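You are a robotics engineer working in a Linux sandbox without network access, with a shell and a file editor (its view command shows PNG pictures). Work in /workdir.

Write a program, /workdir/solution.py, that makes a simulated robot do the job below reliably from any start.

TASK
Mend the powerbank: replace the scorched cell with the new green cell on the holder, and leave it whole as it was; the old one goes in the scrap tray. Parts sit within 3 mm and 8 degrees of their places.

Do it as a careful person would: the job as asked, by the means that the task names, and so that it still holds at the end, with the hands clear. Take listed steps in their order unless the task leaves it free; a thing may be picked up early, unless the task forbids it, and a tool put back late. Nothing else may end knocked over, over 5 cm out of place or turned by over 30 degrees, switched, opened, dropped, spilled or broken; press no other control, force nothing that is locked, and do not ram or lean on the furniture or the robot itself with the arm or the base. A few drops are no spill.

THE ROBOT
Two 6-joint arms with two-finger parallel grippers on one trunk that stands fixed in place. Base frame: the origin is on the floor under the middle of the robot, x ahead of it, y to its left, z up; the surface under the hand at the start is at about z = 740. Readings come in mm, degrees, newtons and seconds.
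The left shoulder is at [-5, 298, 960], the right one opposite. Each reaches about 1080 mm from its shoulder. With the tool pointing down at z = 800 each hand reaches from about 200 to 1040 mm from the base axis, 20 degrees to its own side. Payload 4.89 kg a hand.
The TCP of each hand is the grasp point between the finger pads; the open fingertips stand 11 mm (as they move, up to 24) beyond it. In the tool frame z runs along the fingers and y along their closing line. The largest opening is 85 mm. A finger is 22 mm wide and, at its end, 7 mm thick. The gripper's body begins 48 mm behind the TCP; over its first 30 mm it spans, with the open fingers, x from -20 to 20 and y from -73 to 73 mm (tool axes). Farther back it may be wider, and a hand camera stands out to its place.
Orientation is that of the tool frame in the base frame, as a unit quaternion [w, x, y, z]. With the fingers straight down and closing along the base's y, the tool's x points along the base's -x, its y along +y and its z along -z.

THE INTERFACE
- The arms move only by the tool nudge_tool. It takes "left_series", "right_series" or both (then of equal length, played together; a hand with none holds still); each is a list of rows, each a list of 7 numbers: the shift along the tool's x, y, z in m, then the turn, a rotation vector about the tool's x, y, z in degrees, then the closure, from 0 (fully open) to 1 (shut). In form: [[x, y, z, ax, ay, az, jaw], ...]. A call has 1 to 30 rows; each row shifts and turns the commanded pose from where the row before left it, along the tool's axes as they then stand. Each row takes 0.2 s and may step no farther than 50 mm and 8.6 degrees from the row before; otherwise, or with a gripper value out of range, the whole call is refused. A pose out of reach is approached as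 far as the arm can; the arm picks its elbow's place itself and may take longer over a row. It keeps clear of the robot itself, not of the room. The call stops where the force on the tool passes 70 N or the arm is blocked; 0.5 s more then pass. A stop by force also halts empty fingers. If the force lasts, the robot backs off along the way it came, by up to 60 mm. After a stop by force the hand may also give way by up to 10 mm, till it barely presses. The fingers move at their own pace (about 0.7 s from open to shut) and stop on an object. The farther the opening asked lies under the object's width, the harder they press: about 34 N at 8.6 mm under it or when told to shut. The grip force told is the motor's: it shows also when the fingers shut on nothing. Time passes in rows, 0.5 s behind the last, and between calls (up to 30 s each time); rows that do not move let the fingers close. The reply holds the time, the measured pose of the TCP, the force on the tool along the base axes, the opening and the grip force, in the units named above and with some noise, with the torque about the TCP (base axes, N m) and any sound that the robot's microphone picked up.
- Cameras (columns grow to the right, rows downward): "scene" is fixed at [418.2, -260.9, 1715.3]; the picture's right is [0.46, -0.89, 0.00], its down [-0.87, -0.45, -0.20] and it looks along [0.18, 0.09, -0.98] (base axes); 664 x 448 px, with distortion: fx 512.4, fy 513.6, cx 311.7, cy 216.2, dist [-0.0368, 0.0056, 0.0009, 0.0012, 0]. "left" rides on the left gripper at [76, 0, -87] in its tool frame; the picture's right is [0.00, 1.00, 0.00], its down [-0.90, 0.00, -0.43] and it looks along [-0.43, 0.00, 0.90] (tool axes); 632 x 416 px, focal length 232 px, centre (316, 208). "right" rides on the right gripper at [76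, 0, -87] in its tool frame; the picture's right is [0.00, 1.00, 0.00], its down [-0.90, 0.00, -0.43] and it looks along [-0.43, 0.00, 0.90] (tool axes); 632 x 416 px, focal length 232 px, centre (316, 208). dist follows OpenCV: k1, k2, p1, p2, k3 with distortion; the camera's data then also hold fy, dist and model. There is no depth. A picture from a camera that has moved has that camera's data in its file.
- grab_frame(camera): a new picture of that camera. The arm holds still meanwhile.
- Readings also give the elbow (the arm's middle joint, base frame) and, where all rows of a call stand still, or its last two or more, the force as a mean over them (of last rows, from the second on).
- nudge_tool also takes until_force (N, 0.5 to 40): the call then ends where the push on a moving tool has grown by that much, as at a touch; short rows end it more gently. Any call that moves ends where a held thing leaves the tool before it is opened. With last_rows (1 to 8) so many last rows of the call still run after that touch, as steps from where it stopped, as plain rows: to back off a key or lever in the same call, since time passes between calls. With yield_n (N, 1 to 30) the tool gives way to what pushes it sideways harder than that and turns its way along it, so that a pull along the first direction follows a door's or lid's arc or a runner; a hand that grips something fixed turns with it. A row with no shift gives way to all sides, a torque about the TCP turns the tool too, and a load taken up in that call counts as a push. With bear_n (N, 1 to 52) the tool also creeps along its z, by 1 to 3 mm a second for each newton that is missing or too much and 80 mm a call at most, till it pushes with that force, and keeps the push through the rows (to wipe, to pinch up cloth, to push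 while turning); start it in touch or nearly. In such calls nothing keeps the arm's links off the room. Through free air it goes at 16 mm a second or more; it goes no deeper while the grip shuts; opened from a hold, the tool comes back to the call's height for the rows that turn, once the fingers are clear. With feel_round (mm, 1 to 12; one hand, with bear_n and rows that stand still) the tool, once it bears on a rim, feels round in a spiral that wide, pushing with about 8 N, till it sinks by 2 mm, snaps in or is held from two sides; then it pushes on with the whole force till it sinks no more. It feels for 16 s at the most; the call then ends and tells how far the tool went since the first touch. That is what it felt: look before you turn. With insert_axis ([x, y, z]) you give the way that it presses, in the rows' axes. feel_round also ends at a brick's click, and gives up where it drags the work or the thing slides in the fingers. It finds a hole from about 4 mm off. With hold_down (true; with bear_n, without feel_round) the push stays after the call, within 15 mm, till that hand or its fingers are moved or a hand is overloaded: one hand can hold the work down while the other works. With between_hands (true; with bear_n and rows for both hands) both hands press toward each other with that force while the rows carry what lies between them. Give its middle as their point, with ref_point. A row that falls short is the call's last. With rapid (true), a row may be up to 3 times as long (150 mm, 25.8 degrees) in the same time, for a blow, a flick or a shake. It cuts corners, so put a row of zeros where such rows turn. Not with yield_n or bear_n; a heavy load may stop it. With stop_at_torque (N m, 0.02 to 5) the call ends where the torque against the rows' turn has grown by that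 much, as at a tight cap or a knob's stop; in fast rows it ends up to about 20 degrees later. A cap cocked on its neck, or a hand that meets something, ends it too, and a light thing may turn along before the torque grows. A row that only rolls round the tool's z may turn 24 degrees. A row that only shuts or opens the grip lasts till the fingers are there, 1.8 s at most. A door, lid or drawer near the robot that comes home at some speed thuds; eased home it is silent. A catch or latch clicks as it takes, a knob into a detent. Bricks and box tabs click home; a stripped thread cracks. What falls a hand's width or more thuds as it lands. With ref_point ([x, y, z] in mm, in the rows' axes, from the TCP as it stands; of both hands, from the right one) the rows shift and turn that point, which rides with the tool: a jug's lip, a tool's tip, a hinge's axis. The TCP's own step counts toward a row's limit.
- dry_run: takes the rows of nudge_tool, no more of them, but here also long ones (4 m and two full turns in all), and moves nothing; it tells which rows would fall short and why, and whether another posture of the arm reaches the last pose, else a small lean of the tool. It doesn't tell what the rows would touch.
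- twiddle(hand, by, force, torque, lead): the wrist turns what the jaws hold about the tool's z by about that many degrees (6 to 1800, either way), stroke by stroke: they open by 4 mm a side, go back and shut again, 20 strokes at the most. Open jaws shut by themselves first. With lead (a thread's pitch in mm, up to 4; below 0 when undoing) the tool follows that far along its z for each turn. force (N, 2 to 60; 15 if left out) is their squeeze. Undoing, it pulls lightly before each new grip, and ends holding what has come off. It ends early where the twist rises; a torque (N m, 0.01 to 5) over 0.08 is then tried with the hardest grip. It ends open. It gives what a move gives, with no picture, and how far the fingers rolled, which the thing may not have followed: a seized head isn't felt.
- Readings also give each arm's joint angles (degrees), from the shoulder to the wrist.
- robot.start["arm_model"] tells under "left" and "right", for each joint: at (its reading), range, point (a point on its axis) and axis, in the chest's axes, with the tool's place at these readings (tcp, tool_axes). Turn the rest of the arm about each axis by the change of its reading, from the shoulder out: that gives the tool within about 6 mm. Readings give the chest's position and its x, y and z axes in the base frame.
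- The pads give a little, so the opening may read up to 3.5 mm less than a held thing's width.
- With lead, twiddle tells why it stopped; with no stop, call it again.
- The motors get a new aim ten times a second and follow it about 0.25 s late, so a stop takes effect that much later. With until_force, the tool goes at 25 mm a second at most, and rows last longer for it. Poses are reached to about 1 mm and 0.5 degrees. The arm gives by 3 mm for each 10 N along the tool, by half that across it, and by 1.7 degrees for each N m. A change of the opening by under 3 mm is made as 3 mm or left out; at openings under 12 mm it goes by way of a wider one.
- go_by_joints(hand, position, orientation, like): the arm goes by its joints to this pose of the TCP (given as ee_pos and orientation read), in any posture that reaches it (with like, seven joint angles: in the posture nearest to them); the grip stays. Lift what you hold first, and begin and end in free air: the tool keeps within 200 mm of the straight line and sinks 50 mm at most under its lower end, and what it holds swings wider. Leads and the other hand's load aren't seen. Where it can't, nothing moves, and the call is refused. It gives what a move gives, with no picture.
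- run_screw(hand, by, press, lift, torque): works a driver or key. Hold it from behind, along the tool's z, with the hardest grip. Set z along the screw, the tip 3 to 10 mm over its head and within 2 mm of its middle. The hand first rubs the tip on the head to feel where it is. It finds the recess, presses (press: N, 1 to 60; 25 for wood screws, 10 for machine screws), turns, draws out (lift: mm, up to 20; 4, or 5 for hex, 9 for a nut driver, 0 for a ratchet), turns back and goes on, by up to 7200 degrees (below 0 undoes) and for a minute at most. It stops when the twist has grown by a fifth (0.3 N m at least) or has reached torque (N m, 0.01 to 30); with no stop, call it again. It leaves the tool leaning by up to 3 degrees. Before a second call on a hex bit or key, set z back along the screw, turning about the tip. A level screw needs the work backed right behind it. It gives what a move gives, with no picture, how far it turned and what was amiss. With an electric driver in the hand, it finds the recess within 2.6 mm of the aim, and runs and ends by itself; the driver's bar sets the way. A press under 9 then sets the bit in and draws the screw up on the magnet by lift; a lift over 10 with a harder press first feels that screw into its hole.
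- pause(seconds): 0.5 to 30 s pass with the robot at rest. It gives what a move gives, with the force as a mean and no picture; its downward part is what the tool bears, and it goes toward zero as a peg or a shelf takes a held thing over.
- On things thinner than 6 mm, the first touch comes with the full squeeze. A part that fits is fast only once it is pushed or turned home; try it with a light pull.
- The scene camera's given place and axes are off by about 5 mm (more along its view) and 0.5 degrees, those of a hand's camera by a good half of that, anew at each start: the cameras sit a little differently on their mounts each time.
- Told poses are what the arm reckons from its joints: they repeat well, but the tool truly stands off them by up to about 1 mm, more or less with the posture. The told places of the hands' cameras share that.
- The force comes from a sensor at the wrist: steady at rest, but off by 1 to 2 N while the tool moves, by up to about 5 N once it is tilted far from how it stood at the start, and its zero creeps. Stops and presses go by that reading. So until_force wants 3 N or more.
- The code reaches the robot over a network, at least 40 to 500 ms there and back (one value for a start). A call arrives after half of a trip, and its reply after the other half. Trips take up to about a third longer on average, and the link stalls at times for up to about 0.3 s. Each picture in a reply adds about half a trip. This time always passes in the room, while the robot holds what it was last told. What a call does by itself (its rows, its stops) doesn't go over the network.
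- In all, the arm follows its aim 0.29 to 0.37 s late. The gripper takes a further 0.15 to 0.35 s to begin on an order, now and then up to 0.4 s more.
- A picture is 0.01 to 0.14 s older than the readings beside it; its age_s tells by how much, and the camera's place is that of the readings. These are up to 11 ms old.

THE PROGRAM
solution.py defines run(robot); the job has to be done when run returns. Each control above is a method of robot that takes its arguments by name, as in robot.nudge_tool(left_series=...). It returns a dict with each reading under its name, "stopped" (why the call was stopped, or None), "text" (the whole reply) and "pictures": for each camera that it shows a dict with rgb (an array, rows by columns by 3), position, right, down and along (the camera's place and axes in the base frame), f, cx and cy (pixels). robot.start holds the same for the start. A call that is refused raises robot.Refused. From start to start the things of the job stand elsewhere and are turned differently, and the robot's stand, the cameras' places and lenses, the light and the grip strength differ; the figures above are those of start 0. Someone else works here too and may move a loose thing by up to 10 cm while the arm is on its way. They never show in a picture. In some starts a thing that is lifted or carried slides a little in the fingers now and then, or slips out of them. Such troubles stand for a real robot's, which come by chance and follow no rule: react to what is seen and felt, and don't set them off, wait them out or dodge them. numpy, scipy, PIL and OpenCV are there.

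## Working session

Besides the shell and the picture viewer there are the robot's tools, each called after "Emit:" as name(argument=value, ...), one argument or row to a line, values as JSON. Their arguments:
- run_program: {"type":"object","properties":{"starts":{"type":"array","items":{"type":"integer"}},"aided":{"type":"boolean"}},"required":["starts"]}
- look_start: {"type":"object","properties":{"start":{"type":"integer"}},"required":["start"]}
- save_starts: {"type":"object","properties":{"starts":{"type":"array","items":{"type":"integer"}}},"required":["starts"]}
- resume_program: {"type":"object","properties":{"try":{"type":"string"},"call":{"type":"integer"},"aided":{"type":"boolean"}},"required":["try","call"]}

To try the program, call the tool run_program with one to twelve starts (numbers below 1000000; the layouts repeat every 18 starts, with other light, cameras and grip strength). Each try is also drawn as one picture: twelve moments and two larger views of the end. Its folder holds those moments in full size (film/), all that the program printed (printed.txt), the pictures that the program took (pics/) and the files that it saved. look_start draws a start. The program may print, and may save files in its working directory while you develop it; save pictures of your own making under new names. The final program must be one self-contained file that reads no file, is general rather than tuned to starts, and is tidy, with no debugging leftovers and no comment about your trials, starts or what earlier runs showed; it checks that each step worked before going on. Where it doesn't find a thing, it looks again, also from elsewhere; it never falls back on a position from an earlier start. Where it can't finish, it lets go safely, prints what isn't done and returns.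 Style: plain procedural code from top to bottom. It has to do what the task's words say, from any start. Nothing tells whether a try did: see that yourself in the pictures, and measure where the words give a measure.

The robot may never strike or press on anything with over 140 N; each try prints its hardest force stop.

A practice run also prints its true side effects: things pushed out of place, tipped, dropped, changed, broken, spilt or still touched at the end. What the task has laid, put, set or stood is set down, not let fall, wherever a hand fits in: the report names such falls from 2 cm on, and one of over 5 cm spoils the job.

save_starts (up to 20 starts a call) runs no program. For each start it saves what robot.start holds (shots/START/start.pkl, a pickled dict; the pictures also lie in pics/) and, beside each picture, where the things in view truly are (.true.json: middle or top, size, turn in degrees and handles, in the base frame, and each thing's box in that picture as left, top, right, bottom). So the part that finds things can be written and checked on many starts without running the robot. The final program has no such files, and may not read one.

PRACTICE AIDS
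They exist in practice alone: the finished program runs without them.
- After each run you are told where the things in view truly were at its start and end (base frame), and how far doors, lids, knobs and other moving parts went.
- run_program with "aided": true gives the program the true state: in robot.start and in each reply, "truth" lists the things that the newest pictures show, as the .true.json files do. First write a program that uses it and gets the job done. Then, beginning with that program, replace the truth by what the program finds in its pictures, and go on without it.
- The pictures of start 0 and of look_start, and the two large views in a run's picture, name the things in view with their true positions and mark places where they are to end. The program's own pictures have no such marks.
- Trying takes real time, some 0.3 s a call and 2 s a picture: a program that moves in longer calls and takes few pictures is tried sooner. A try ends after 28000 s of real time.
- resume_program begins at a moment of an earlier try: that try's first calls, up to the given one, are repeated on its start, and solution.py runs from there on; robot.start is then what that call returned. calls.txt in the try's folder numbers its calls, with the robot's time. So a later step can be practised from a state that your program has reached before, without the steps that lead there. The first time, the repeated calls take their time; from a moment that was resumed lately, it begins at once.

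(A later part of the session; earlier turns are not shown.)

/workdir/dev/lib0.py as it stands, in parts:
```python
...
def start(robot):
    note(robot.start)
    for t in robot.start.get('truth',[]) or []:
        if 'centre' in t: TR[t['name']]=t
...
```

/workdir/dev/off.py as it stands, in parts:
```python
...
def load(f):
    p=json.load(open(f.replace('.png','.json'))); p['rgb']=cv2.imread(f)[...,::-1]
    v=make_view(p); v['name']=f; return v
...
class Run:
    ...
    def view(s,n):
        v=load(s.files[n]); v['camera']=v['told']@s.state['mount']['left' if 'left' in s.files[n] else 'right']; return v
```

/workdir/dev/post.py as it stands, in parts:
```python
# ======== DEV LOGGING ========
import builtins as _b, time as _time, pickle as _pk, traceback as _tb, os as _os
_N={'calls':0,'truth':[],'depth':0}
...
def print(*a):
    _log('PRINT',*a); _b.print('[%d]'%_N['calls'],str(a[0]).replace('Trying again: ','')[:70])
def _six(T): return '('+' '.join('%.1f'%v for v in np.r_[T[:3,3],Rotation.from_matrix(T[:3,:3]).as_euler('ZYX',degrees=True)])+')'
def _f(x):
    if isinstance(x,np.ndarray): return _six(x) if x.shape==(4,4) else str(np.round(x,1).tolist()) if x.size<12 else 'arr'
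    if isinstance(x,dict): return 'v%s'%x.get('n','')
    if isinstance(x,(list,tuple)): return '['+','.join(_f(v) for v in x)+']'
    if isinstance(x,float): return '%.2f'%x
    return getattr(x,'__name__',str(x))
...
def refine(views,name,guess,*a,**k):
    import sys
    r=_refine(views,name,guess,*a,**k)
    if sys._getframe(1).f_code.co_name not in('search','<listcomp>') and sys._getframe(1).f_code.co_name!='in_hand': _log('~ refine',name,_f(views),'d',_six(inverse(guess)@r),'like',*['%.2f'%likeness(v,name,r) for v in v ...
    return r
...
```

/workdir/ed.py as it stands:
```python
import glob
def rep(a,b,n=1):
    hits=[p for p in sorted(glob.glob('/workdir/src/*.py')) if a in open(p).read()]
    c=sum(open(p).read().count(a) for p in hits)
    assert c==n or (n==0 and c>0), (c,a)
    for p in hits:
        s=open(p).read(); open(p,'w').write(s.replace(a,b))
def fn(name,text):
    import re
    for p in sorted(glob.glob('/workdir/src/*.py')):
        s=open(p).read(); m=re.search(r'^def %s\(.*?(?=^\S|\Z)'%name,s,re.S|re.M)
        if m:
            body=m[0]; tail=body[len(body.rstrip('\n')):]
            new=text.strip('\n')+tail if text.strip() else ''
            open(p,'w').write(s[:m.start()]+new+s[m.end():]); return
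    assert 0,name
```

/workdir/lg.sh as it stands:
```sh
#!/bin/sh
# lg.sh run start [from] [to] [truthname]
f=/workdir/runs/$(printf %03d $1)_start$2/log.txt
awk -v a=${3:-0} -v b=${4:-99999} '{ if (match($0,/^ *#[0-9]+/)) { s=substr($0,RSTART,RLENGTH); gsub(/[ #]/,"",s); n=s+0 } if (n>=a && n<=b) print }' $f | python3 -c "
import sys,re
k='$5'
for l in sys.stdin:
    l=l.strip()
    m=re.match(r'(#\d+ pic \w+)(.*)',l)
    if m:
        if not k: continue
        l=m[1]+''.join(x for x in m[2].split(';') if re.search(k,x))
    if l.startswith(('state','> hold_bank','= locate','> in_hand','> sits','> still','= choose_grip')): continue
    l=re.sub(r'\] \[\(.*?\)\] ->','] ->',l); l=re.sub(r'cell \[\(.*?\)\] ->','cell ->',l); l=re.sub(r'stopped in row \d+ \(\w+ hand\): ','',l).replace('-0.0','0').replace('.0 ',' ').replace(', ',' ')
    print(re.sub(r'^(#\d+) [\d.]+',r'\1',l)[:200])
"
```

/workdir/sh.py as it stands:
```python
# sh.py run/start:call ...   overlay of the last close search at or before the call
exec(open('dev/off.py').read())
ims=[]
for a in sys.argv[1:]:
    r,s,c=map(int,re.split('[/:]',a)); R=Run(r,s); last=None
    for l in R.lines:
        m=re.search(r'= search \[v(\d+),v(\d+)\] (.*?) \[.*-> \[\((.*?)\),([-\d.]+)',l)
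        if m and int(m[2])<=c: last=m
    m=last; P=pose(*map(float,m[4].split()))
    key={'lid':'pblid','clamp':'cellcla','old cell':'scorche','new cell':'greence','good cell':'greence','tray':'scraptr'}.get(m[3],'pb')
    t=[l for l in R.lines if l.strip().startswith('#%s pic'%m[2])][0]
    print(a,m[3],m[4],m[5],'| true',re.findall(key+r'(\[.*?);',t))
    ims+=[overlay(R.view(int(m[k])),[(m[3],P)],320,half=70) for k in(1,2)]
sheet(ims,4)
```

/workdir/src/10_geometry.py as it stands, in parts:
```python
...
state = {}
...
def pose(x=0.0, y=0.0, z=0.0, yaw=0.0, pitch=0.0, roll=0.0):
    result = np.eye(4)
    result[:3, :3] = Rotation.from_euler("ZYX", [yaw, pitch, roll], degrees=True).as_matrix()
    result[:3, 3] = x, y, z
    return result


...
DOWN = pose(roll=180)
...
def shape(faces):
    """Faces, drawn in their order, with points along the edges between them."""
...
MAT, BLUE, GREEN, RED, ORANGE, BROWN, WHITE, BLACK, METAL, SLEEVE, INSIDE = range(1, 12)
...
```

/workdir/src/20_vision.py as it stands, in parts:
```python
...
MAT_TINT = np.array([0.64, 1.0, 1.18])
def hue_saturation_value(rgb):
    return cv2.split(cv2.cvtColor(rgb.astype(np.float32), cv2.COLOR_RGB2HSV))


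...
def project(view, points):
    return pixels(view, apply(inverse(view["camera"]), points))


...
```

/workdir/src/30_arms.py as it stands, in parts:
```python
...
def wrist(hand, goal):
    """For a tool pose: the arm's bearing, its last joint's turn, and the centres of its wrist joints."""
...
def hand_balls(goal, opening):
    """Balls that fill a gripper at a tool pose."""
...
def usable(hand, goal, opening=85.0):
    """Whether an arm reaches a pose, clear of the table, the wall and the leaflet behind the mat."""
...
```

```bash
cd /workdir && sed -i 's/^import builtins as _b,/import warnings as _w; _w.filterwarnings("ignore",message="Gimbal")\nimport builtins as _b,/' dev/post.py && sed -i '1a import warnings; warnings.filterwarnings("ignore",message="Gimbal")' dev/off.py; python3 - <<'E'
p='/workdir/dev/post.py'; s=open(p).read()
s=s.replace("    if isinstance(x,dict): return","    if isinstance(x,dict) and 'cost' in x: return 'G%s w%s o%s c%.0f'%(_six(x['pose']@DOWN),x['width'],x['opening'],x['cost'])\n    if isinstance(x,dict): return")
open(p,'w').write(s)
E
./lg.sh 18 18 204 254 cellcla | cut -c1-125 | grep -v '^#.* r (.* \(8[1-9].\|10..\)[ .].*w 85'; ./lg.sh 18 18 281 300 | cut -c1-110|tail -12; ./lg.sh 18 18 134 136 greence | cut -c1-125
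```

```text
#204 pic right cellcla[589 -152 748] -98 90
~ refine clamp [v202,v204] d (-2.9 0.1 -0.5 -6.5 0 0.0) like 0.43 0.43
~ refine clamp [v202,v204] d (2.8 0.6 -0.5 8.3 0 0) like 0.43 0.43
~ refine clamp [v202,v204] d (-2.8 -0.6 -0.5 8.3 0 0.0) like 0.43 0.43
~ refine clamp [v202,v204] d (5.2 2.2 1.7 9.3 -6.9 -0.5) like 0.38 0.42
~ refine clamp [v202,v204] d (-3.3 2.5 1.8 -5.9 4.5 -0.2) like 0.42 0.38
~ refine clamp [v202,v204] d (3.2 -0.3 -0.3 10.1 -7.5 -0.7) like 0.37 0.36
~ refine clamp [v202,v204] d (0.2 -3.2 -6.7 0 0 16.7) like 0.50 0.33
~ refine clamp [v202,v204] d (0.3 1.9 -2.5 0 0 7.2) like 0.69 0.80
~ refine clamp [v202,v204] d (0.3 -0.2 -2.7 0 0 -7.8) like 0.69 0.80
~ refine clamp [v202,v204] d (-2.2 -3 -0.2 -8.1 0 0) like 0.37 0.48
~ refine clamp [v202,v204] d (1.4 3.6 -0.2 6.7 0 0.0) like 0.37 0.48
~ refine clamp [v202,v204] d (-1.4 -3.5 -0.2 6.7 0 0) like 0.37 0.48
~ refine clamp [v202,v204] d (-2.9 0.9 -3 0.3 67.1 6.0) like 0.85 0.79
~ refine clamp [v202,v204] d (3 0 -2.9 11.7 -67.3 -2.7) like 0.85 0.80
~ refine clamp [v202,v204] d (-3 0 -3 11.2 67.3 2.4) like 0.85 0.80
~ refine clamp [v202,v204] d (2.9 2.8 -1.5 -54.8 -47.2 43.0) like 0.85 0.79
~ refine clamp [v202,v204] d (3.1 15.9 -13.4 55.3 47.2 40.9) like 0.85 0.78
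~ refine clamp [v202,v204] d (0.1 10.3 -7.7 55.5 47.1 41.0) like 0.86 0.77
~ refine clamp [v202,v204] d (3.1 0.2 -0.3 5.3 -13.9 -9.2) like 0.85 0.79
~ refine clamp [v202,v204] d (9.8 0.8 3.1 1 -19.6 5.8) like 0.84 0.78
~ refine clamp [v202,v204] d (0.5 1.6 -0.6 1 -20.5 5.5) like 0.86 0.79
~ refine clamp [v202,v204] d (-1.4 -0.1 4.5 6.6 16.3 2.0) like 0.46 0.47
~ refine clamp [v202,v204] d (4.7 0.6 -4 6.5 -16.4 -2.9) like 0.46 0.47
~ refine clamp [v202,v204] d (-4.7 -0.5 -3.9 6.4 16.2 3.8) like 0.46 0.47
~ refine clamp [v202,v204] d (-1.5 0 0 0.1 -2.7 44.8) like 0.85 0.79
~ refine clamp [v202,v204] d (-1.7 0 0 1.2 -2.6 21.8) like 0.85 0.79
~ refine clamp [v202,v204] d (-1.5 0 0 2.8 -0.7 -22.1) like 0.86 0.79
~ refine clamp [v202,v204] d (-1.1 -0.1 0 -1.9 -4.6 -45.0) like 0.85 0.80
~ refine clamp [v202,v204] d (-1.5 0 0.7 2.3 22.4 0.8) like 0.86 0.80
~ refine clamp [v202,v204] d (-1.3 0 -0.6 2.3 -26.2 -1.2) like 0.85 0.79
= search [v202,v204] clamp [] -> [(588.7 -150.6 752.1 -93.3 -67.3 -2.7),0.78]
#206 pic right cellcla[589 -152 748] -98 90
> pick_up clamp (588.7 -150.6 752.1 -93.3 -67.3 -2.7) v
#208 pic right cellcla[589 -152 748] -98 90
~ refine clamp [v208] d (-2.6 -0.1 6.2 0 0 -0.1) like 0.34
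PRINT Trying again: the clamp is no longer where it was.
> empty_hand
#211 pic right cellcla[589 -152 748] -98 90
> fetch clamp
> locate clamp
#213 pic right cellcla[589 -152 748] -98 90
#215 pic right cellcla[589 -152 748] -98 90
~ refine clamp [v213,v215] d (-2.3 -0.5 -0.4 8.3 0 0.0) like 0.39 0.43
~ refine clamp [v213,v215] d (2.4 -0.2 -0.4 -6.4 0 0) like 0.39 0.43
~ refine clamp [v213,v215] d (-2.4 0.2 -0.4 -6.4 0 0.0) like 0.40 0.43
~ refine clamp [v213,v215] d (2.2 -0.4 -0.4 2.3 -1.7 0) like 0.33 0.32
~ refine clamp [v213,v215] d (4.8 1.1 0.8 9.3 -7 -0.6) like 0.36 0.40
~ refine clamp [v213,v215] d (1.8 0.8 0.6 10 -7.4 -0.7) like 0.41 0.40
~ refine clamp [v213,v215] d (0.1 -3.2 -7 0 0 16.7) like 0.49 0.35
~ refine clamp [v213,v215] d (0.5 2 -2.1 0 0 7.0) like 0.67 0.79
~ refine clamp [v213,v215] d (0.5 0 -2.4 0 0 -7.9) like 0.67 0.79
~ refine clamp [v213,v215] d (-1.8 -3.5 -0.4 -8.2 0 0) like 0.35 0.48
~ refine clamp [v213,v215] d (0.9 3.8 -0.4 6.7 0 0) like 0.35 0.48
~ refine clamp [v213,v215] d (-0.9 -3.8 -0.4 6.7 0 0.0) like 0.35 0.48
~ refine clamp [v213,v215] d (2.2 -17.7 0.3 11.4 0 0) like 0.21 0.00
~ refine clamp [v213,v215] d (-0.3 -17.3 0.3 3 0 0) like 0.20 0.00
~ refine clamp [v213,v215] d (0.3 17.3 0.3 3 0 0.0) like 0.20 0.00
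~ refine clamp [v213,v215] d (4.2 10.9 8.5 2.8 -2.1 -0.1) like 0.21 0.00
~ refine clamp [v213,v215] d (-10.1 -3.2 -2.6 -24.5 17.3 -3.8) like 0.22 0.00
~ refine clamp [v213,v215] d (0.5 15.9 12.4 -5.8 4.3 -0.2) like 0.24 01
~ refine clamp [v213,v215] d (0.4 -21.6 -6.5 0 0 -0.6) like 0.18 0.00
~ refine clamp [v213,v215] d (0 2.1 0.7 0 0 3.1) like 0.25 07
~ refine clamp [v213,v215] d (0 0.2 11.4 0 0 -11.2) like 0.16 02
~ refine clamp [v213,v215] d (2 -21.9 -0.4 2.7 0 0) like 0.24 04
~ refine clamp [v213,v215] d (-1.8 21.3 0.1 -6.6 0 0) like 0.12 0.00
~ refine clamp [v213,v215] d (1.8 -21.3 0.1 -6.6 0 0.0) like 0.12 0.00
~ refine clamp [v213,v215] d (-2 0.3 -5.3 -2.6 70 -10.0) like 0.87 0.81
~ refine clamp [v213,v215] d (2.8 -1.1 -2.6 0.9 -67.3 -6.7) like 0.87 0.81
~ refine clamp [v213,v215] d (-2.7 1.1 -2.9 0.8 67.3 6.6) like 0.88 0.81
~ refine clamp [v213,v215] d (0.8 12.2 -8.9 52.8 44.3 26.3) like 0.87 0.76
~ refine clamp [v213,v215] d (2.7 2.3 -1.5 -54 -47.1 42.0) like 0.85 0.82
~ refine clamp [v213,v215] d (1.2 12 -9.1 50.8 48.8 38.2) like 0.89 0.77
~ refine clamp [v213,v215] d (8.2 1.1 2.6 0.8 -21.4 5.8) like 0.86 0.82
~ refine clamp [v213,v215] d (0.3 0.3 -0.7 6.6 -19.5 -10.2) like 0.85 0.84
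~ refine clamp [v213,v215] d (0.5 1.8 -0.4 1.2 -20.4 5.7) like 0.85 0.84
~ refine clamp [v213,v215] d (-2.4 -1.3 0.6 6.1 10 -2.8) like 0.39 0.43
~ refine clamp [v213,v215] d (7.7 2 -1.6 6 -39.7 1.9) like 0.46 0.48
~ refine clamp [v213,v215] d (-6.1 -2 -6.3 6.1 17.7 -2.3) like 0.42 0.46
~ refine clamp [v213,v215] d (1.6 -0.1 -0.7 -2 1.6 0.1) like 0.18 0.00
~ refine clamp [v213,v215] d (-1.3 2.8 -6.4 -1.4 6.1 13.5) like 0.23 0.00
~ refine clamp [v213,v215] d (0.9 -1.6 -3 -3.6 6.8 -20.3) like 0.28 00
~ refine clamp [v213,v215] d (-5.5 0.8 -5 -22.4 -0.4 -2.0) like 0.21 0.00
~ refine clamp [v213,v215] d (0.7 0.9 9.6 3.3 2.7 43.9) like 0.16 0.00
~ refine clamp [v213,v215] d (0.4 1.1 9.3 3.3 3.2 43.9) like 0.18 0.00
~ refine clamp [v213,v215] d (0 1.4 -3.3 -30.4 -4.9 11.6) like 0.31 0.00
~ refine clamp [v213,v215] d (-0.9 1.1 0.8 -28.7 -1.1 2.7) like 0.32 0.00
~ refine clamp [v213,v215] d (0.4 0.5 9.1 -33.4 -2.3 37.6) like 0.21 0.08
~ refine clamp [v213,v215] d (-0.3 3.5 5.6 6.5 0.4 -1.8) like 0.20 01
~ refine clamp [v213,v215] d (0.4 -5.2 6.6 4.2 -3.9 -0.5) like 0.22 06
~ refine clamp [v213,v215] d (-0.5 5.3 6.8 4.9 3.2 0.5) like 0.22 06
~ refine clamp [v213,v215] d (-0.4 0 0 -0.4 -0.6 44.8) like 0.86 0.83
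~ refine clamp [v213,v215] d (-0.5 0 0 -0.1 -0.7 21.9) like 0.86 0.83
~ refine clamp [v213,v215] d (-0.3 0 0 0.2 -0.4 -22.0) like 0.86 0.83
~ refine clamp [v213,v215] d (-0.4 0 0 0.3 -0.5 -45.0) like 0.86 0.83
~ refine clamp [v213,v215] d (-0.9 0 0.4 -0.1 23.7 -0.1) like 0.87 0.82
~ refine clamp [v213,v215] d (0.3 0 0.2 0.6 -24.6 -0.4) like 0.85 0.82
= search [v213,v215] clamp [] -> [(588.5 -150.3 750.9 92.9 69 8.9),0.80] 1.0s
#217 pic right cellcla[589 -152 748] -98 90
> pick_up clamp (588.5 -150.3 750.9 -87.1 -69 -8.9) v
#219 pic right cellcla[589 -152 748] -98 90
~ refine clamp [v219] d (1.9 -0.5 -5 0.9 -0.2 2.3) like 0.43
= still_there -> (587.5 -155.6 750.9 -84.6 -69 -8.9)
#220 r (588.3 -175.1 815 -96.5 20.8 -3.4) F [-0.4 -1.2 0.9] w 15.6 0.1
#221 r (588.2 -179.5 790.6 -94.1 20.6 -3.1) F [-0.7 -1.5 0.8] w 15.6 0.1
#222 r (588.2 -171.4 768.1 -94.1 20.6 -3.1) F [-0.2 -1.2 1.0] w 15.6 0.1
#223 r (588.3 -171.5 768.3 -94.2 20.8 -3.6) F [-0.3 -1.4 1.2] w 4.4 40.3
#224 r (588.4 -171.5 777.6 -94.3 20.7 -3.6) F [-0.3 -1.3 0.1] w 4.4 40.2
#225 r (588.5 -171 807.4 -94.2 20.8 -3.6) F [-0.3 -1.2 0.7] w 4.4 40.6
> set_aside
= choose_spot clamp -> (558.2 -365 748 -73.9 -90 0.0)
#226 r (588.5 -171 809.1 -94.3 20.7 -3.6) F [-0.3 -1.7 0.5] w 4.4 40.2
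#227 r (561 -372.9 810.8 -73.7 -0.2 -0.3) F [-0.4 -0.2 0.1] w 4.4 40.8
> set_down (558.2 -365 748 -73.9 -90 0.0)
#228 r (561.6 -372.9 777.5 -73.7 0 -0.3) F [0.5 -0.6 2.2] w 4.4 40.7
#229 r (561.5 -372.9 777.4 -73.7 0 -0.3) F [-0.3 -0.6 1.3] w 4.4 39.8 TOUCH
#230 r (561.5 -372.9 777.4 -73.7 0 -0.3) F [-0.6 -0.6 0.7] w 16 0.0
#231 r (561.3 -372.8 801.3 -73.7 0 -0.3) F [-0.5 -0.6 0.3] w 16 0.0
> locate clamp
#232 r (561.2 -373 814.8 -73.7 0 -0.3) F [-0.3 -0.3 0.0] w 16 0.1
#234 pic right cellcla[560 -366 748] -74 90
#236 pic right cellcla[560 -366 748] -74 90
~ refine clamp [v234,v236] d (-5.2 -0.5 -0.2 -14 0 0.0) like 0.14 0.41
~ refine clamp [v234,v236] d (4.1 2.1 -0.5 3.3 0 0) like 0.24 0.41
~ refine clamp [v234,v236] d (-4.1 -2.1 -0.5 3.3 0 0.0) like 0.24 0.41
~ refine clamp [v234,v236] d (-3.8 -0.7 -0.8 6 -4.5 -0.2) like 0.20 0.42
~ refine clamp [v234,v236] d (-2.3 -1.4 -1 -5.9 4.5 -0.2) like 0.48 0.37
~ refine clamp [v234,v236] d (-1 -1.7 -1.3 5.7 -4.2 -0.2) like 0.47 0.37
~ refine clamp [v234,v236] d (-0.1 1.7 -9.3 0 0 -32.2) like 0.33 0.31
~ refine clamp [v234,v236] d (-0.1 0.4 -0.3 0 0 13.7) like 0.83 0.77
~ refine clamp [v234,v236] d (-0.1 -1.1 -0.2 0 0 -1.2) like 0.83 0.77
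~ refine clamp [v234,v236] d (0 2.2 -0.4 -12.1 0 0) like 0.51 0.41
~ refine clamp [v234,v236] d (0.6 -1.8 -0.4 2.7 0 0.0) like 0.52 0.41
~ refine clamp [v234,v236] d (-0.6 1.8 -0.4 2.6 0 0) like 0.52 0.41
~ refine clamp [v234,v236] d (-10.4 -2.2 -5.8 -12.6 42.4 1.3) like 0.54 0.52
~ refine clamp [v234,v236] d (4.3 4.6 -12.6 0.6 -3 1.1) like 0.51 0.44
~ refine clamp [v234,v236] d (-4.4 -4.6 -12.5 0.7 3.3 -0.8) like 0.51 0.44
~ refine clamp [v234,v236] d (-8.9 6.3 -13.4 78.2 54.8 79.2) like 0.76 0.83
~ refine clamp [v234,v236] d (-7 0.6 -2.7 55.2 65.9 59.1) like 0.67 0.81
~ refine clamp [v234,v236] d (6.4 4.8 -12.5 -49.8 -50.7 43.1) like 0.71 0.46
~ refine clamp [v234,v236] d (2.6 -0.5 -0.5 -4.2 -4.7 13.6) like 0.77 0.82
~ refine clamp [v234,v236] d (11.3 -4.3 -2.2 -2.8 -5.5 -1.3) like 0.77 0.81
~ refine clamp [v234,v236] d (2.5 -1.9 -0.2 -2.4 -5.5 -1.4) like 0.77 0.82
~ refine clamp [v234,v236] d (-8.9 4.2 16.1 -9 67.2 -9.4) like 0.89 0.60
~ refine clamp [v234,v236] d (1.8 1 -3.9 -0.5 -2.9 11.8) like 0.52 0.44
~ refine clamp [v234,v236] d (-1.8 -0.8 -3.7 -0.5 2.9 -11.9) like 0.52 0.44
~ refine clamp [v234,v236] d (-0.3 -0.5 0.2 -5.5 -0.3 44.5) like 0.78 0.82
~ refine clamp [v234,v236] d (-0.2 -0.4 0.5 -4.8 -3.7 21.7) like 0.77 0.82
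~ refine clamp [v234,v236] d (-0.2 0.1 0.7 -0.1 -6.1 -22.1) like 0.77 0.83
~ refine clamp [v234,v236] d (-0.4 0.3 0.6 1.6 -5.9 -45.2) like 0.77 0.82
~ refine clamp [v234,v236] d (0.1 -0.1 0.8 -2.4 19.1 -1.1) like 0.77 0.82
~ refine clamp [v234,v236] d (-0.5 -0.1 0 -4.2 -26.5 1.2) like 0.81 0.80
= search [v234,v236] clamp [] -> [(559.9 -365.4 748.1 56.3 90 -50.0),0.80]
#238 pic right cellcla[560 -366 748] -74 90
> pick_up clamp (559.9 -365.4 748.1 -123.7 -90 50.0) v
#240 pic right cellcla[560 -366 748] -74 90
~ refine clamp [v240] d (0 0 0.4 0 0 -0.1) like 0.85
= still_there -> (559.8 -365 748.1 -124.1 -90 50.1)
#241 r (551.1 -331.6 814.5 -74 -45.1 0.2) F [-0.8 1.8 1.2] w 64.4 0.1
#242 r (550.4 -332.1 780 -74 -45.1 0.2) F [-0.7 1.3 1.3] w 64.4 0.1
#243 r (555.2 -348.3 762.6 -74 -44.8 0.3) F [-0.9 2.1 1.2] w 64.4 0.0
#244 r (555.2 -348.3 762.8 -74 -45.1 0.2) F [-0.9 1.9 1.3] w 52 43.0
#245 r (555.1 -348.2 773 -74.1 -44.9 0.3) F [-0.9 1.9 0.3] w 52 43.5
#246 r (555.1 -348.3 802.8 -74.1 -44.9 0.3) F [-1.5 1.8 0.7] w 52 43.3
> set_aside
= choose_spot clamp -> (542.2 -389 752 -163.9 0 0.0)
#247 r (554.7 -348.1 809.6 -74.1 -44.9 0.3) F [-1.1 1.7 0.9] w 52 43.4
#248 r (528.1 -393.4 809.9 -164 44.9 0.1) F [0.4 -0.8 3.2] w 52 43.9
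> set_down (542.2 -389 752 -163.9 0 0.0)
#249 r (527.6 -380 794.4 -163.6 44.9 0.6) F [-0.1 -1.2 2.8] w 52 43.5 the right forearm leant on something up to 49 N hardest
PRINT Trying again: something is in the way under the clamp.
> empty_hand
#250 r (527.5 -380 804.3 -163.6 44.9 0.6) F [0.6 -0.8 2.7] w 52 43.3 hardest press of base trunk or arm so far: 49 N stops so
#251 r (527.7 -380.3 809.6 -163.7 44.9 0.5) F [0.4 -1.0 2.4] w 52 42.9 hardest press of base trunk or arm so far: 49 N stops 
> set_aside
= choose_spot clamp -> (542.2 -389 752 -163.9 0 0.0)
#252 r (528.2 -392.7 809.5 -163.6 44.9 0.6) F [0.2 -0.7 3.4] w 52 43.2 hardest press of base trunk or arm so far: 49 N stops 
> set_down (542.2 -389 752 -163.9 0 0.0)
#253 r (528 -378.7 793.7 -163.1 45.1 1.0) F [0.1 -1.0 3.2] w 52 43.3 the right forearm leant on something up to 72 N hardest 
PRINT Trying again: something is in the way under the clamp.
> empty_hand
#254 r (528 -378.9 803.3 -163.2 45.1 0.9) F [0.1 -0.8 2.8] w 52 44 hardest press of base trunk or arm so far: 71 N stops so f
#284 r (528.1 -392.3 809.9 -163.7 44.8 0.6) F [-0.3 -0.3 3.0] w 52 42.9 hardest press of base trunk or arm so 
> set_down (542.2 -389 752 -163.9 0 0.0)
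#285 r (527.6 -379.4 796.6 -163.5 45.4 0.7) F [0.3 -1.6 3.5] w 52 43.6 the right forearm leant on something up
#286 r (528 -364.6 780.8 -163 45.5 1.0) F [-0.1 -1.2 3.5] w 52 42.9 the right forearm leant on something up to
#287 r (528 -364.7 780.7 -163 45.5 1.0) F [0.2 -1.2 3.5] w 60.8 0 hardest press of base trunk or arm so far: 8
#288 r (511.7 -368.5 797.4 -163.1 45.5 1.1) F [0.1 -0.9 3.4] w 60.8 0.1 hardest press of base trunk or arm so 
> let_go_of_bank
#289 l (482.8 -70.1 761.7 -74.5 -55.1 0.5) F [1.1 -1.6 -0.5] w 78 0.1 hardest press of base trunk or arm so fa
#290 l (474.3 -42.5 781.1 -74.5 -55.1 0.5) F [0.9 -1.9 -0.8] w 78 0 hardest press of base trunk or arm so far:
#291 l (474.3 -42.4 849.6 -74.4 -55 0.5) F [1.0 -2.0 -0.8] w 78 0.1 hardest press of base trunk or arm so far:
#292 l (469.6 229.2 990 -99.8 -54.8 0.1) F [0.2 -2.3 -0.4] w 78 0.1 hardest press of base trunk or arm so far:
#293 r (511.5 -368.8 890.3 -163.1 45.5 1.0) F [0.0 -0.6 3.3] w 60.8 0.1 hardest press of base trunk or arm so 
#134 pic right greence[518 -138 751] -74 8 greence[661 -405 749] 96 0
~ refine new cell [v132,v134] d (-6.6 -0.8 1.2 6.4 0 0.0) like 0.61 0.66
~ refine new cell [v132,v134] d (-4.3 0.7 1.1 -8.6 0 0.0) like 0.78 0.86
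~ refine new cell [v132,v134] d (-4.4 -0.4 1.1 6.4 0 0.0) like 0.79 0.86
~ refine new cell [v132,v134] d (-4.8 0.7 0.6 -6.6 -6.7 0.0) like 0.77 0.88
~ refine new cell [v132,v134] d (-7.6 -3.3 -8.4 8.4 -6.6 0.0) like 0.77 0.88
~ refine new cell [v132,v134] d (-4.9 -0.6 0.2 8.3 -6.1 0) like 0.77 0.88
~ refine new cell [v132,v134] d (0.6 -1.1 2.4 -3.4 -6.2 45.3) like 0.77 0.88
~ refine new cell [v132,v134] d (0.6 -0.2 2.7 -0.7 -6.9 22.2) like 0.77 0.88
~ refine new cell [v132,v134] d (0.6 1.7 2.1 4.4 -5.5 -22.1) like 0.77 0.88
~ refine new cell [v132,v134] d (0.6 2.4 1.1 6.2 -3.4 -45.1) like 0.77 0.88
~ refine new cell [v132,v134] d (1.8 0.9 2.4 2.3 17.3 1.0) like 0.77 0.88
~ refine new cell [v132,v134] d (-0.4 0.5 1.7 1.6 -30.4 -0.7) like 0.78 0.87
= search [v132,v134] new cell -> [(659.9 -404.8 750.1 96.4 0 0.0),0.82]
> pick_up new cell (659.9 -404.8 750.1 96.4 0 0.0) v
#135 r (660 -404.9 815.2 96.3 0 0.0) F [-0.6 -0.1 0.0] w 85.2 0.2
#136 pic right greence[518 -138 751] -74 8 greence[725 -457 749] -25 116
~ refine new cell [v136] d (0 0 0 0 0 0.0) like 0.00
PRINT Trying again: the new cell is no longer where it was.
> empty_hand
```

```bash
cd /workdir && ./lg.sh 18 21 169 240 'greence|pb\[' | cut -c1-125 | grep -v '^#.* r (' | awk '/pic/{k=$0; sub(/^#[0-9]+ pic [a-z]+/,"",k); if(k==last)next; last=k} {print}' | head -50; python3 sh.py 18/18:226 18/18:238 18/21:180 18/21:232
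```

```text
PRINT Trying again: the new cell slipped out of the fingers.
> empty_hand
#171 pic right pb[608 -210 755] -91 0 greence[622 -227 751] -91 8 greence[589 -227 757] -100 14
~ refine new cell [v173,v174] d (-0.8 -4.8 4.8 -9.3 -7.7 0) like 0.79 0.70
= sits -> False
> fetch new cell
> locate new cell
#176 pic right pb[608 -210 755] -91 0 greence[622 -227 751] -91 9 greence[589 -227 757] -100 14
~ refine new cell [v176,v178] d (-7 -2.1 0 13.9 0 0) like 0.72 0.62
~ refine new cell [v176,v178] d (-5.3 0.5 0.2 -1.1 0 0.0) like 0.65 0.54
~ refine new cell [v176,v178] d (-7.3 -0.2 0 -1.1 0 0.0) like 0.71 0.61
~ refine new cell [v176,v178] d (-3.9 3.3 0.7 -12.1 0 0.0) like 0.36 0.50
~ refine new cell [v176,v178] d (-6.4 -2.8 0.5 3.3 0 0) like 0.51 0.61
~ refine new cell [v176,v178] d (-6.9 -1.1 0.5 -11.6 0 0) like 0.51 0.61
~ refine new cell [v176,v178] d (-10.3 4.4 -11.2 -0.9 3.1 0) like 0.73 0.69
~ refine new cell [v176,v178] d (-3.5 -1 -3.9 -0.4 -5 0) like 0.64 0.58
~ refine new cell [v176,v178] d (-8.2 1.4 -3 -0.9 0.9 0.0) like 0.72 0.68
~ refine new cell [v176,v178] d (-4.3 -1 5.4 5 -9.3 0.0) like 0.73 0.79
~ refine new cell [v176,v178] d (-7.4 1.9 -3.4 -9.9 -9.2 0.0) like 0.73 0.78
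~ refine new cell [v176,v178] d (-7.6 -0.2 -3.8 5 -9.2 0) like 0.73 0.78
~ refine new cell [v176,v178] d (0 -0.1 0.1 0.1 0.1 45.0) like 0.74 0.79
~ refine new cell [v176,v178] d (-0.1 0 -0.1 0.1 0.2 22.0) like 0.74 0.78
~ refine new cell [v176,v178] d (0.3 0.2 0.5 0.2 0 -22.0) like 0.74 0.80
~ refine new cell [v176,v178] d (0 0.1 0.1 -0.1 0.1 -45.0) like 0.74 0.79
~ refine new cell [v176,v178] d (0.4 0 0.3 0.2 25.2 0.1) like 0.75 0.79
~ refine new cell [v176,v178] d (-0.1 -0.1 -0.4 0.1 -25 0) like 0.73 0.78
= search [v176,v178] new cell -> [(588.4 -227.2 757.8 -99.8 -9.1 0.0),0.72]
> pick_up new cell (588.4 -227.2 757.8 -99.8 -9.1 0.0) v
> let_go_of_bank
#179 l (609 -153.7 762.6 -91.4 -55 0.3) F [0.4 -1.6 -2.3] w 78.1 0.1
#180 l (609.7 -125 782.9 -91.4 -55 0.3) F [-0.1 -2.0 -3.4] w 78.1 0.0
#181 l (609.9 -124.9 849.8 -91.4 -54.9 0.3) F [-0.5 -1.8 -3.0] w 78.1 0.1
#182 l (469.7 229.1 990 -99.9 -55.1 0.0) F [-0.3 -2.2 -2.5] w 78.1 0.0
#184 pic right pb[608 -210 755] -91 0 greence[622 -227 751] -91 9 greence[589 -227 757] -100 14
~ refine new cell [v184] d (-0.2 -0.1 0 0 0 0) like 0.75
= still_there -> (588.3 -227.1 757.8 -99.8 -9.1 0.0)
> set_aside
= choose_spot new cell -> (511.5 -270 749 -91.2 0 0.0)
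> set_down (511.5 -270 749 -91.2 0 0.0)
> let_go_of_bank
> locate open bank
#198 pic right pb[607 -210 755] -91 0 greence[621 -227 751] -92 11 greence[512 -270 749] -91 11
~ refine open bank [v198,v200] d (-1.5 -7.4 0.4 -9.3 -0.1 0.0) like 0.56 0.55
~ refine open bank [v198,v200] d (0.6 1.6 -0.7 0.6 0 0.0) like 0.59 0.57
~ refine open bank [v198,v200] d (-0.1 -1 0.8 -1.5 -0.2 0.1) like 0.68 0.67
~ refine open bank [v198,v200] d (4 5.8 0 8.2 0 0) like 0.20 0.25
~ refine open bank [v198,v200] d (7.5 -5.5 0 1.9 0 0.0) like 0.23 0.30
~ refine open bank [v198,v200] d (11.4 2.1 1.5 -0.9 -0.1 0.1) like 0.28 0.34
~ refine open bank [v198,v200] d (-1.2 13 0.1 10.6 0 0) like 0.44 0.30
~ refine open bank [v198,v200] d (-0.3 -11.9 -0.1 -1.1 0 0.0) like 0.41 0.25
18/18:226 clamp 588.5 -150.3 750.9 92.9 69.0 8.9 0.80 | true ['[589, -152, 748] -98 90']
18/18:238 clamp 559.9 -365.4 748.1 56.3 90.0 -50.0 0.80 | true ['[560, -366, 748] -74 90']
18/21:180 new cell 588.4 -227.2 757.8 -99.8 -9.1 0.0 0.72 | true ['[622, -227, 751] -91 9', '[589, -227, 757] -100 14']
18/21:232 new cell 598.5 -220.2 749.3 -90.5 0.1 0.0 0.76 | true ['[600, -220, 751] -91 11', '[512, -270, 749] -91 11']<string>:3: SyntaxWarning: invalid escape sequence '\['
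```

View /workdir/view/a.png

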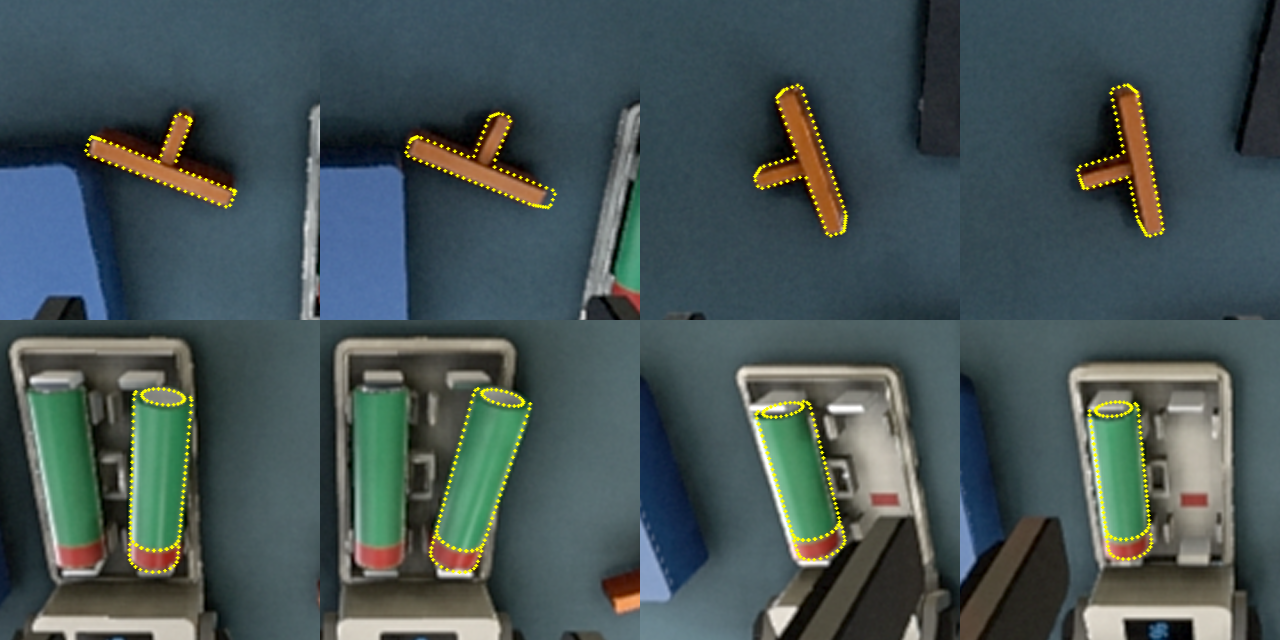

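```bash
cd /workdir && sed -i "s/not in('search','<listcomp>')/not in('search','fit','<listcomp>')/" dev/post.py && python3 - <<'E'
exec(open('dev/off.py').read())
R=Run(18,18)
g=pose(528.1,-393.4,794,-164,44.9,0.1)@DOWN
print(wrist('right',g),state['mat'],state['shoulder'])
v=R.view(213)
smooth=cv2.GaussianBlur(v['rgb'],(0,0),0.7)+1; m=v['masks'][MAT]; tint=np.median(smooth[m]/smooth[m][:,1:2],0)
h,sa,va=hue_saturation_value(smooth*MAT_TINT/tint); h=(h+40)%360-40
x,y=project(v,np.array([589,-152,748.])).astype(int)
for dx in(-14,10):
  print([(int(h[k,x+dx]),int(100*sa[k,x+dx]),int(va[k,x+dx])) for k in range(y-9+dx//3,y+12+dx//3)])
import pickle; s=pickle.load(open('shots/0/start.pkl','rb')); print(s['arm_model']['right'])
E
ls runs/018_start18/film | head -20; grep -n "^ *24[89]" runs/018_start18/calls.txt | cut -c1-300
```

```text
(np.float64(-29.685419606111754), np.float64(35.926342012193224), array([[ 363.78, -440.08,  965.42],
       [ 292.54, -399.47,  908.19],
       [ 229.64, -509.8 ,  908.19]])) [[ 385.21 -490.  ]
 [ 727.5    -5.  ]] {'left': array([ 60. , 420. , 959.9]), 'right': array([  60. , -420. ,  959.9])}
[(200, 42, 45), (201, 40, 43), (201, 40, 42), (199, 41, 40), (198, 42, 37), (198, 45, 33), (198, 47, 26), (197, 50, 19), (195, 51, 12), (185, 54, 8), (183, 47, 5), (247, 20, 5), (-23, 44, 6), (-2, 60, 11), (3, 71, 18), (6, 81, 22), (7, 86, 24), (8, 88, 27), (8, 93, 31), (11, 93, 42), (19, 83, 78)]
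[(22, 46, 9), (18, 23, 7), (136, 4, 7), (179, 21, 8), (179, 28, 8), (191, 35, 8), (196, 30, 8), (206, 20, 8), (218, 15, 7), (211, 15, 5), (171, 19, 3), (162, 21, 3), (188, 18, 2), (-5, 33, 2), (3, 70, 6), (4, 74, 14), (6, 79, 20), (9, 82, 24), (11, 86, 28), (10, 92, 31), (12, 92, 42)]
{'at': [-17.31, -22.72, 0.0, 124.33, 101.65, 90.07, -17.35], 'range': [[-170.0, 170.0], [-95.0, 112.0], [0.0, 0.0], [2.0, 164.0], [-66.0, 273.0], [-170.0, 170.0], [-175.0, 175.0]], 'point': [[60.0, -420.0, 0.0], [101.1, -288.3, 0.0], [101.1, -288.3, 0.0], [-94.6, -364.5, 392.0], [272.0, -478.7, 313.1], [309.8, -357.5, 313.1], [405.3, -387.4, 213.2]], 'axis': [[0.0, 0.0, 1.0], [0.2976, 0.9547, 0.0], [0.0, 0.0, 0.0], [0.2976, 0.9547, 0.0], [-0.2976, -0.9547, 0.0], [-0.9547, 0.2976, -0.0007], [0.0003, -0.0013, -1.0]], 'slides': [False, False, False, False, False, False, False], 'tcp': [405.3, -387.6, 71.1], 'tool_axes': [[-1.0, -0.0007, -0.0003], [-0.0007, 1.0, -0.0013], [0.0003, -0.0013, -1.0]]}
00_0s.png
01_28s.png
02_57s.png
03_77s.png
04_102s.png
05_130s.png
06_168s.png
07_214s.png
08_271s.png
09_319s.png
10_398s.png
11_479s.png
248:248 395.3 s nudge_tool
249:249 398.0 s nudge_tool
```

```bash
cd /workdir && python3 - <<'E'
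import cv2,numpy as np,glob
d='runs/018_start18/'
a=cv2.imread(d+'film/10_398s.png'); b=cv2.imread(d+'pics/000_right.png'); c=cv2.imread(d+'pics/000_scene.png'); print(a.shape)
f=lambda i:cv2.resize(i,(int(i.shape[1]*380/i.shape[0]),380))
cv2.imwrite('view/a.png',np.hstack([f(a),f(b),f(c)]))
E
```

```text
(400, 640, 3)
```

View /workdir/view/a.png

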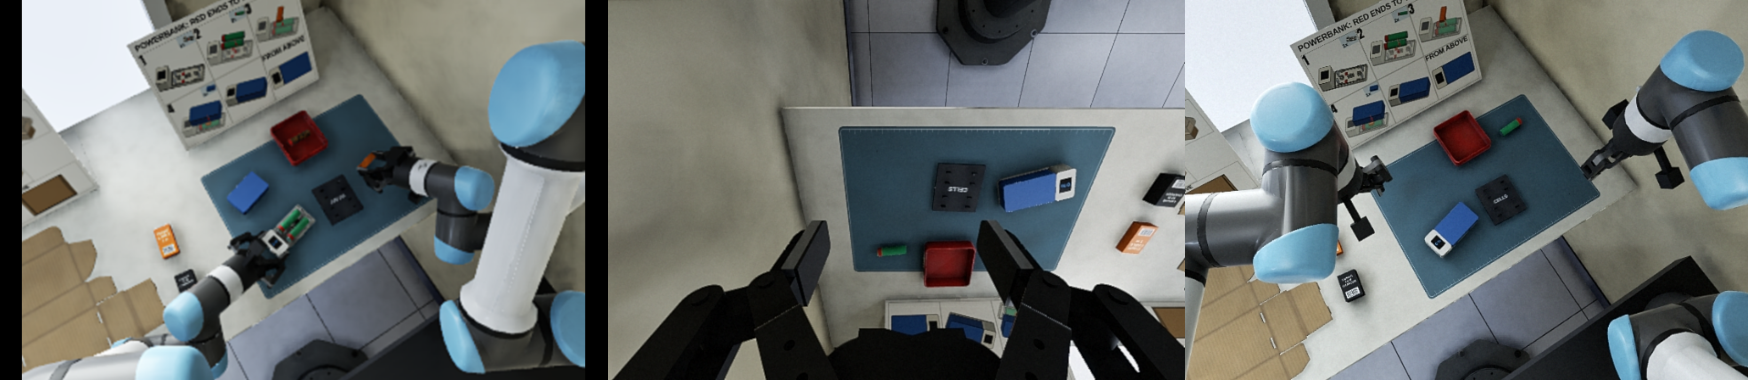

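```bash
cd /workdir && python3 - <<'E'
from ed import *
fn('arm_balls','''
def elbow(hand, forearm_end):
    """Where the forearm begins."""
    line = forearm_end - state["shoulder"][hand]
    span, level = np.linalg.norm(line), np.linalg.norm(line[:2])
    slope = np.arctan2(line[2], level) + np.arccos(np.clip((425 ** 2 + span ** 2 - 392 ** 2) / (850 * span), -1, 1))
    return state["shoulder"][hand] + 425 * np.append(np.cos(slope) * line[:2] / level, np.sin(slope))


def arm_balls(hand, goal, opening):
    joints = wrist(hand, goal)[2]
    return np.vstack([hand_balls(goal, opening), *[(*joint, 62) for joint in [*joints, elbow(hand, joints[2])]]])
''')
exec(open('dev/off.py').read())
R=Run(18,18)
for p in [(528.1,-393.4,809.9,-164,44.9,0.1),(527.6,-380,794.4,-163.6,44.9,.6),(528,-364.6,780.8,-163,45.5,1)]:
    g=pose(*p)@DOWN; print(arm_balls('right',g,52)[-1],usable('right',g))
import pickle
for k in range(18):
    s=pickle.load(open('shots/%d/start.pkl'%k,'rb'))
    d=sorted(glob.glob('runs/01[3-5]_start%d'%k))[-1]; R=Run(int(d[5:8]),k)
    gaps=[(lambda b:(b[-1,1]-state['mat'][0][1]+100))(arm_balls('right',pose(*map(float,m[1].split()))@DOWN,60)) for l in R.lines for m in [re.match(r' *#\d+ \S+ r \((.*?)\)',l)] if m]
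    print(k,int(min(gaps)),end='; ')
E
```

```text
[ 268.18 -530.2  1313.65   62.  ] False
[ 300.06 -533.64 1291.69   62.  ] False
[ 330.43 -532.84 1267.73   62.  ] FalseTraceback (most recent call last):
  File "<stdin>", line 22, in <module>
IndexError: list index out of range
```

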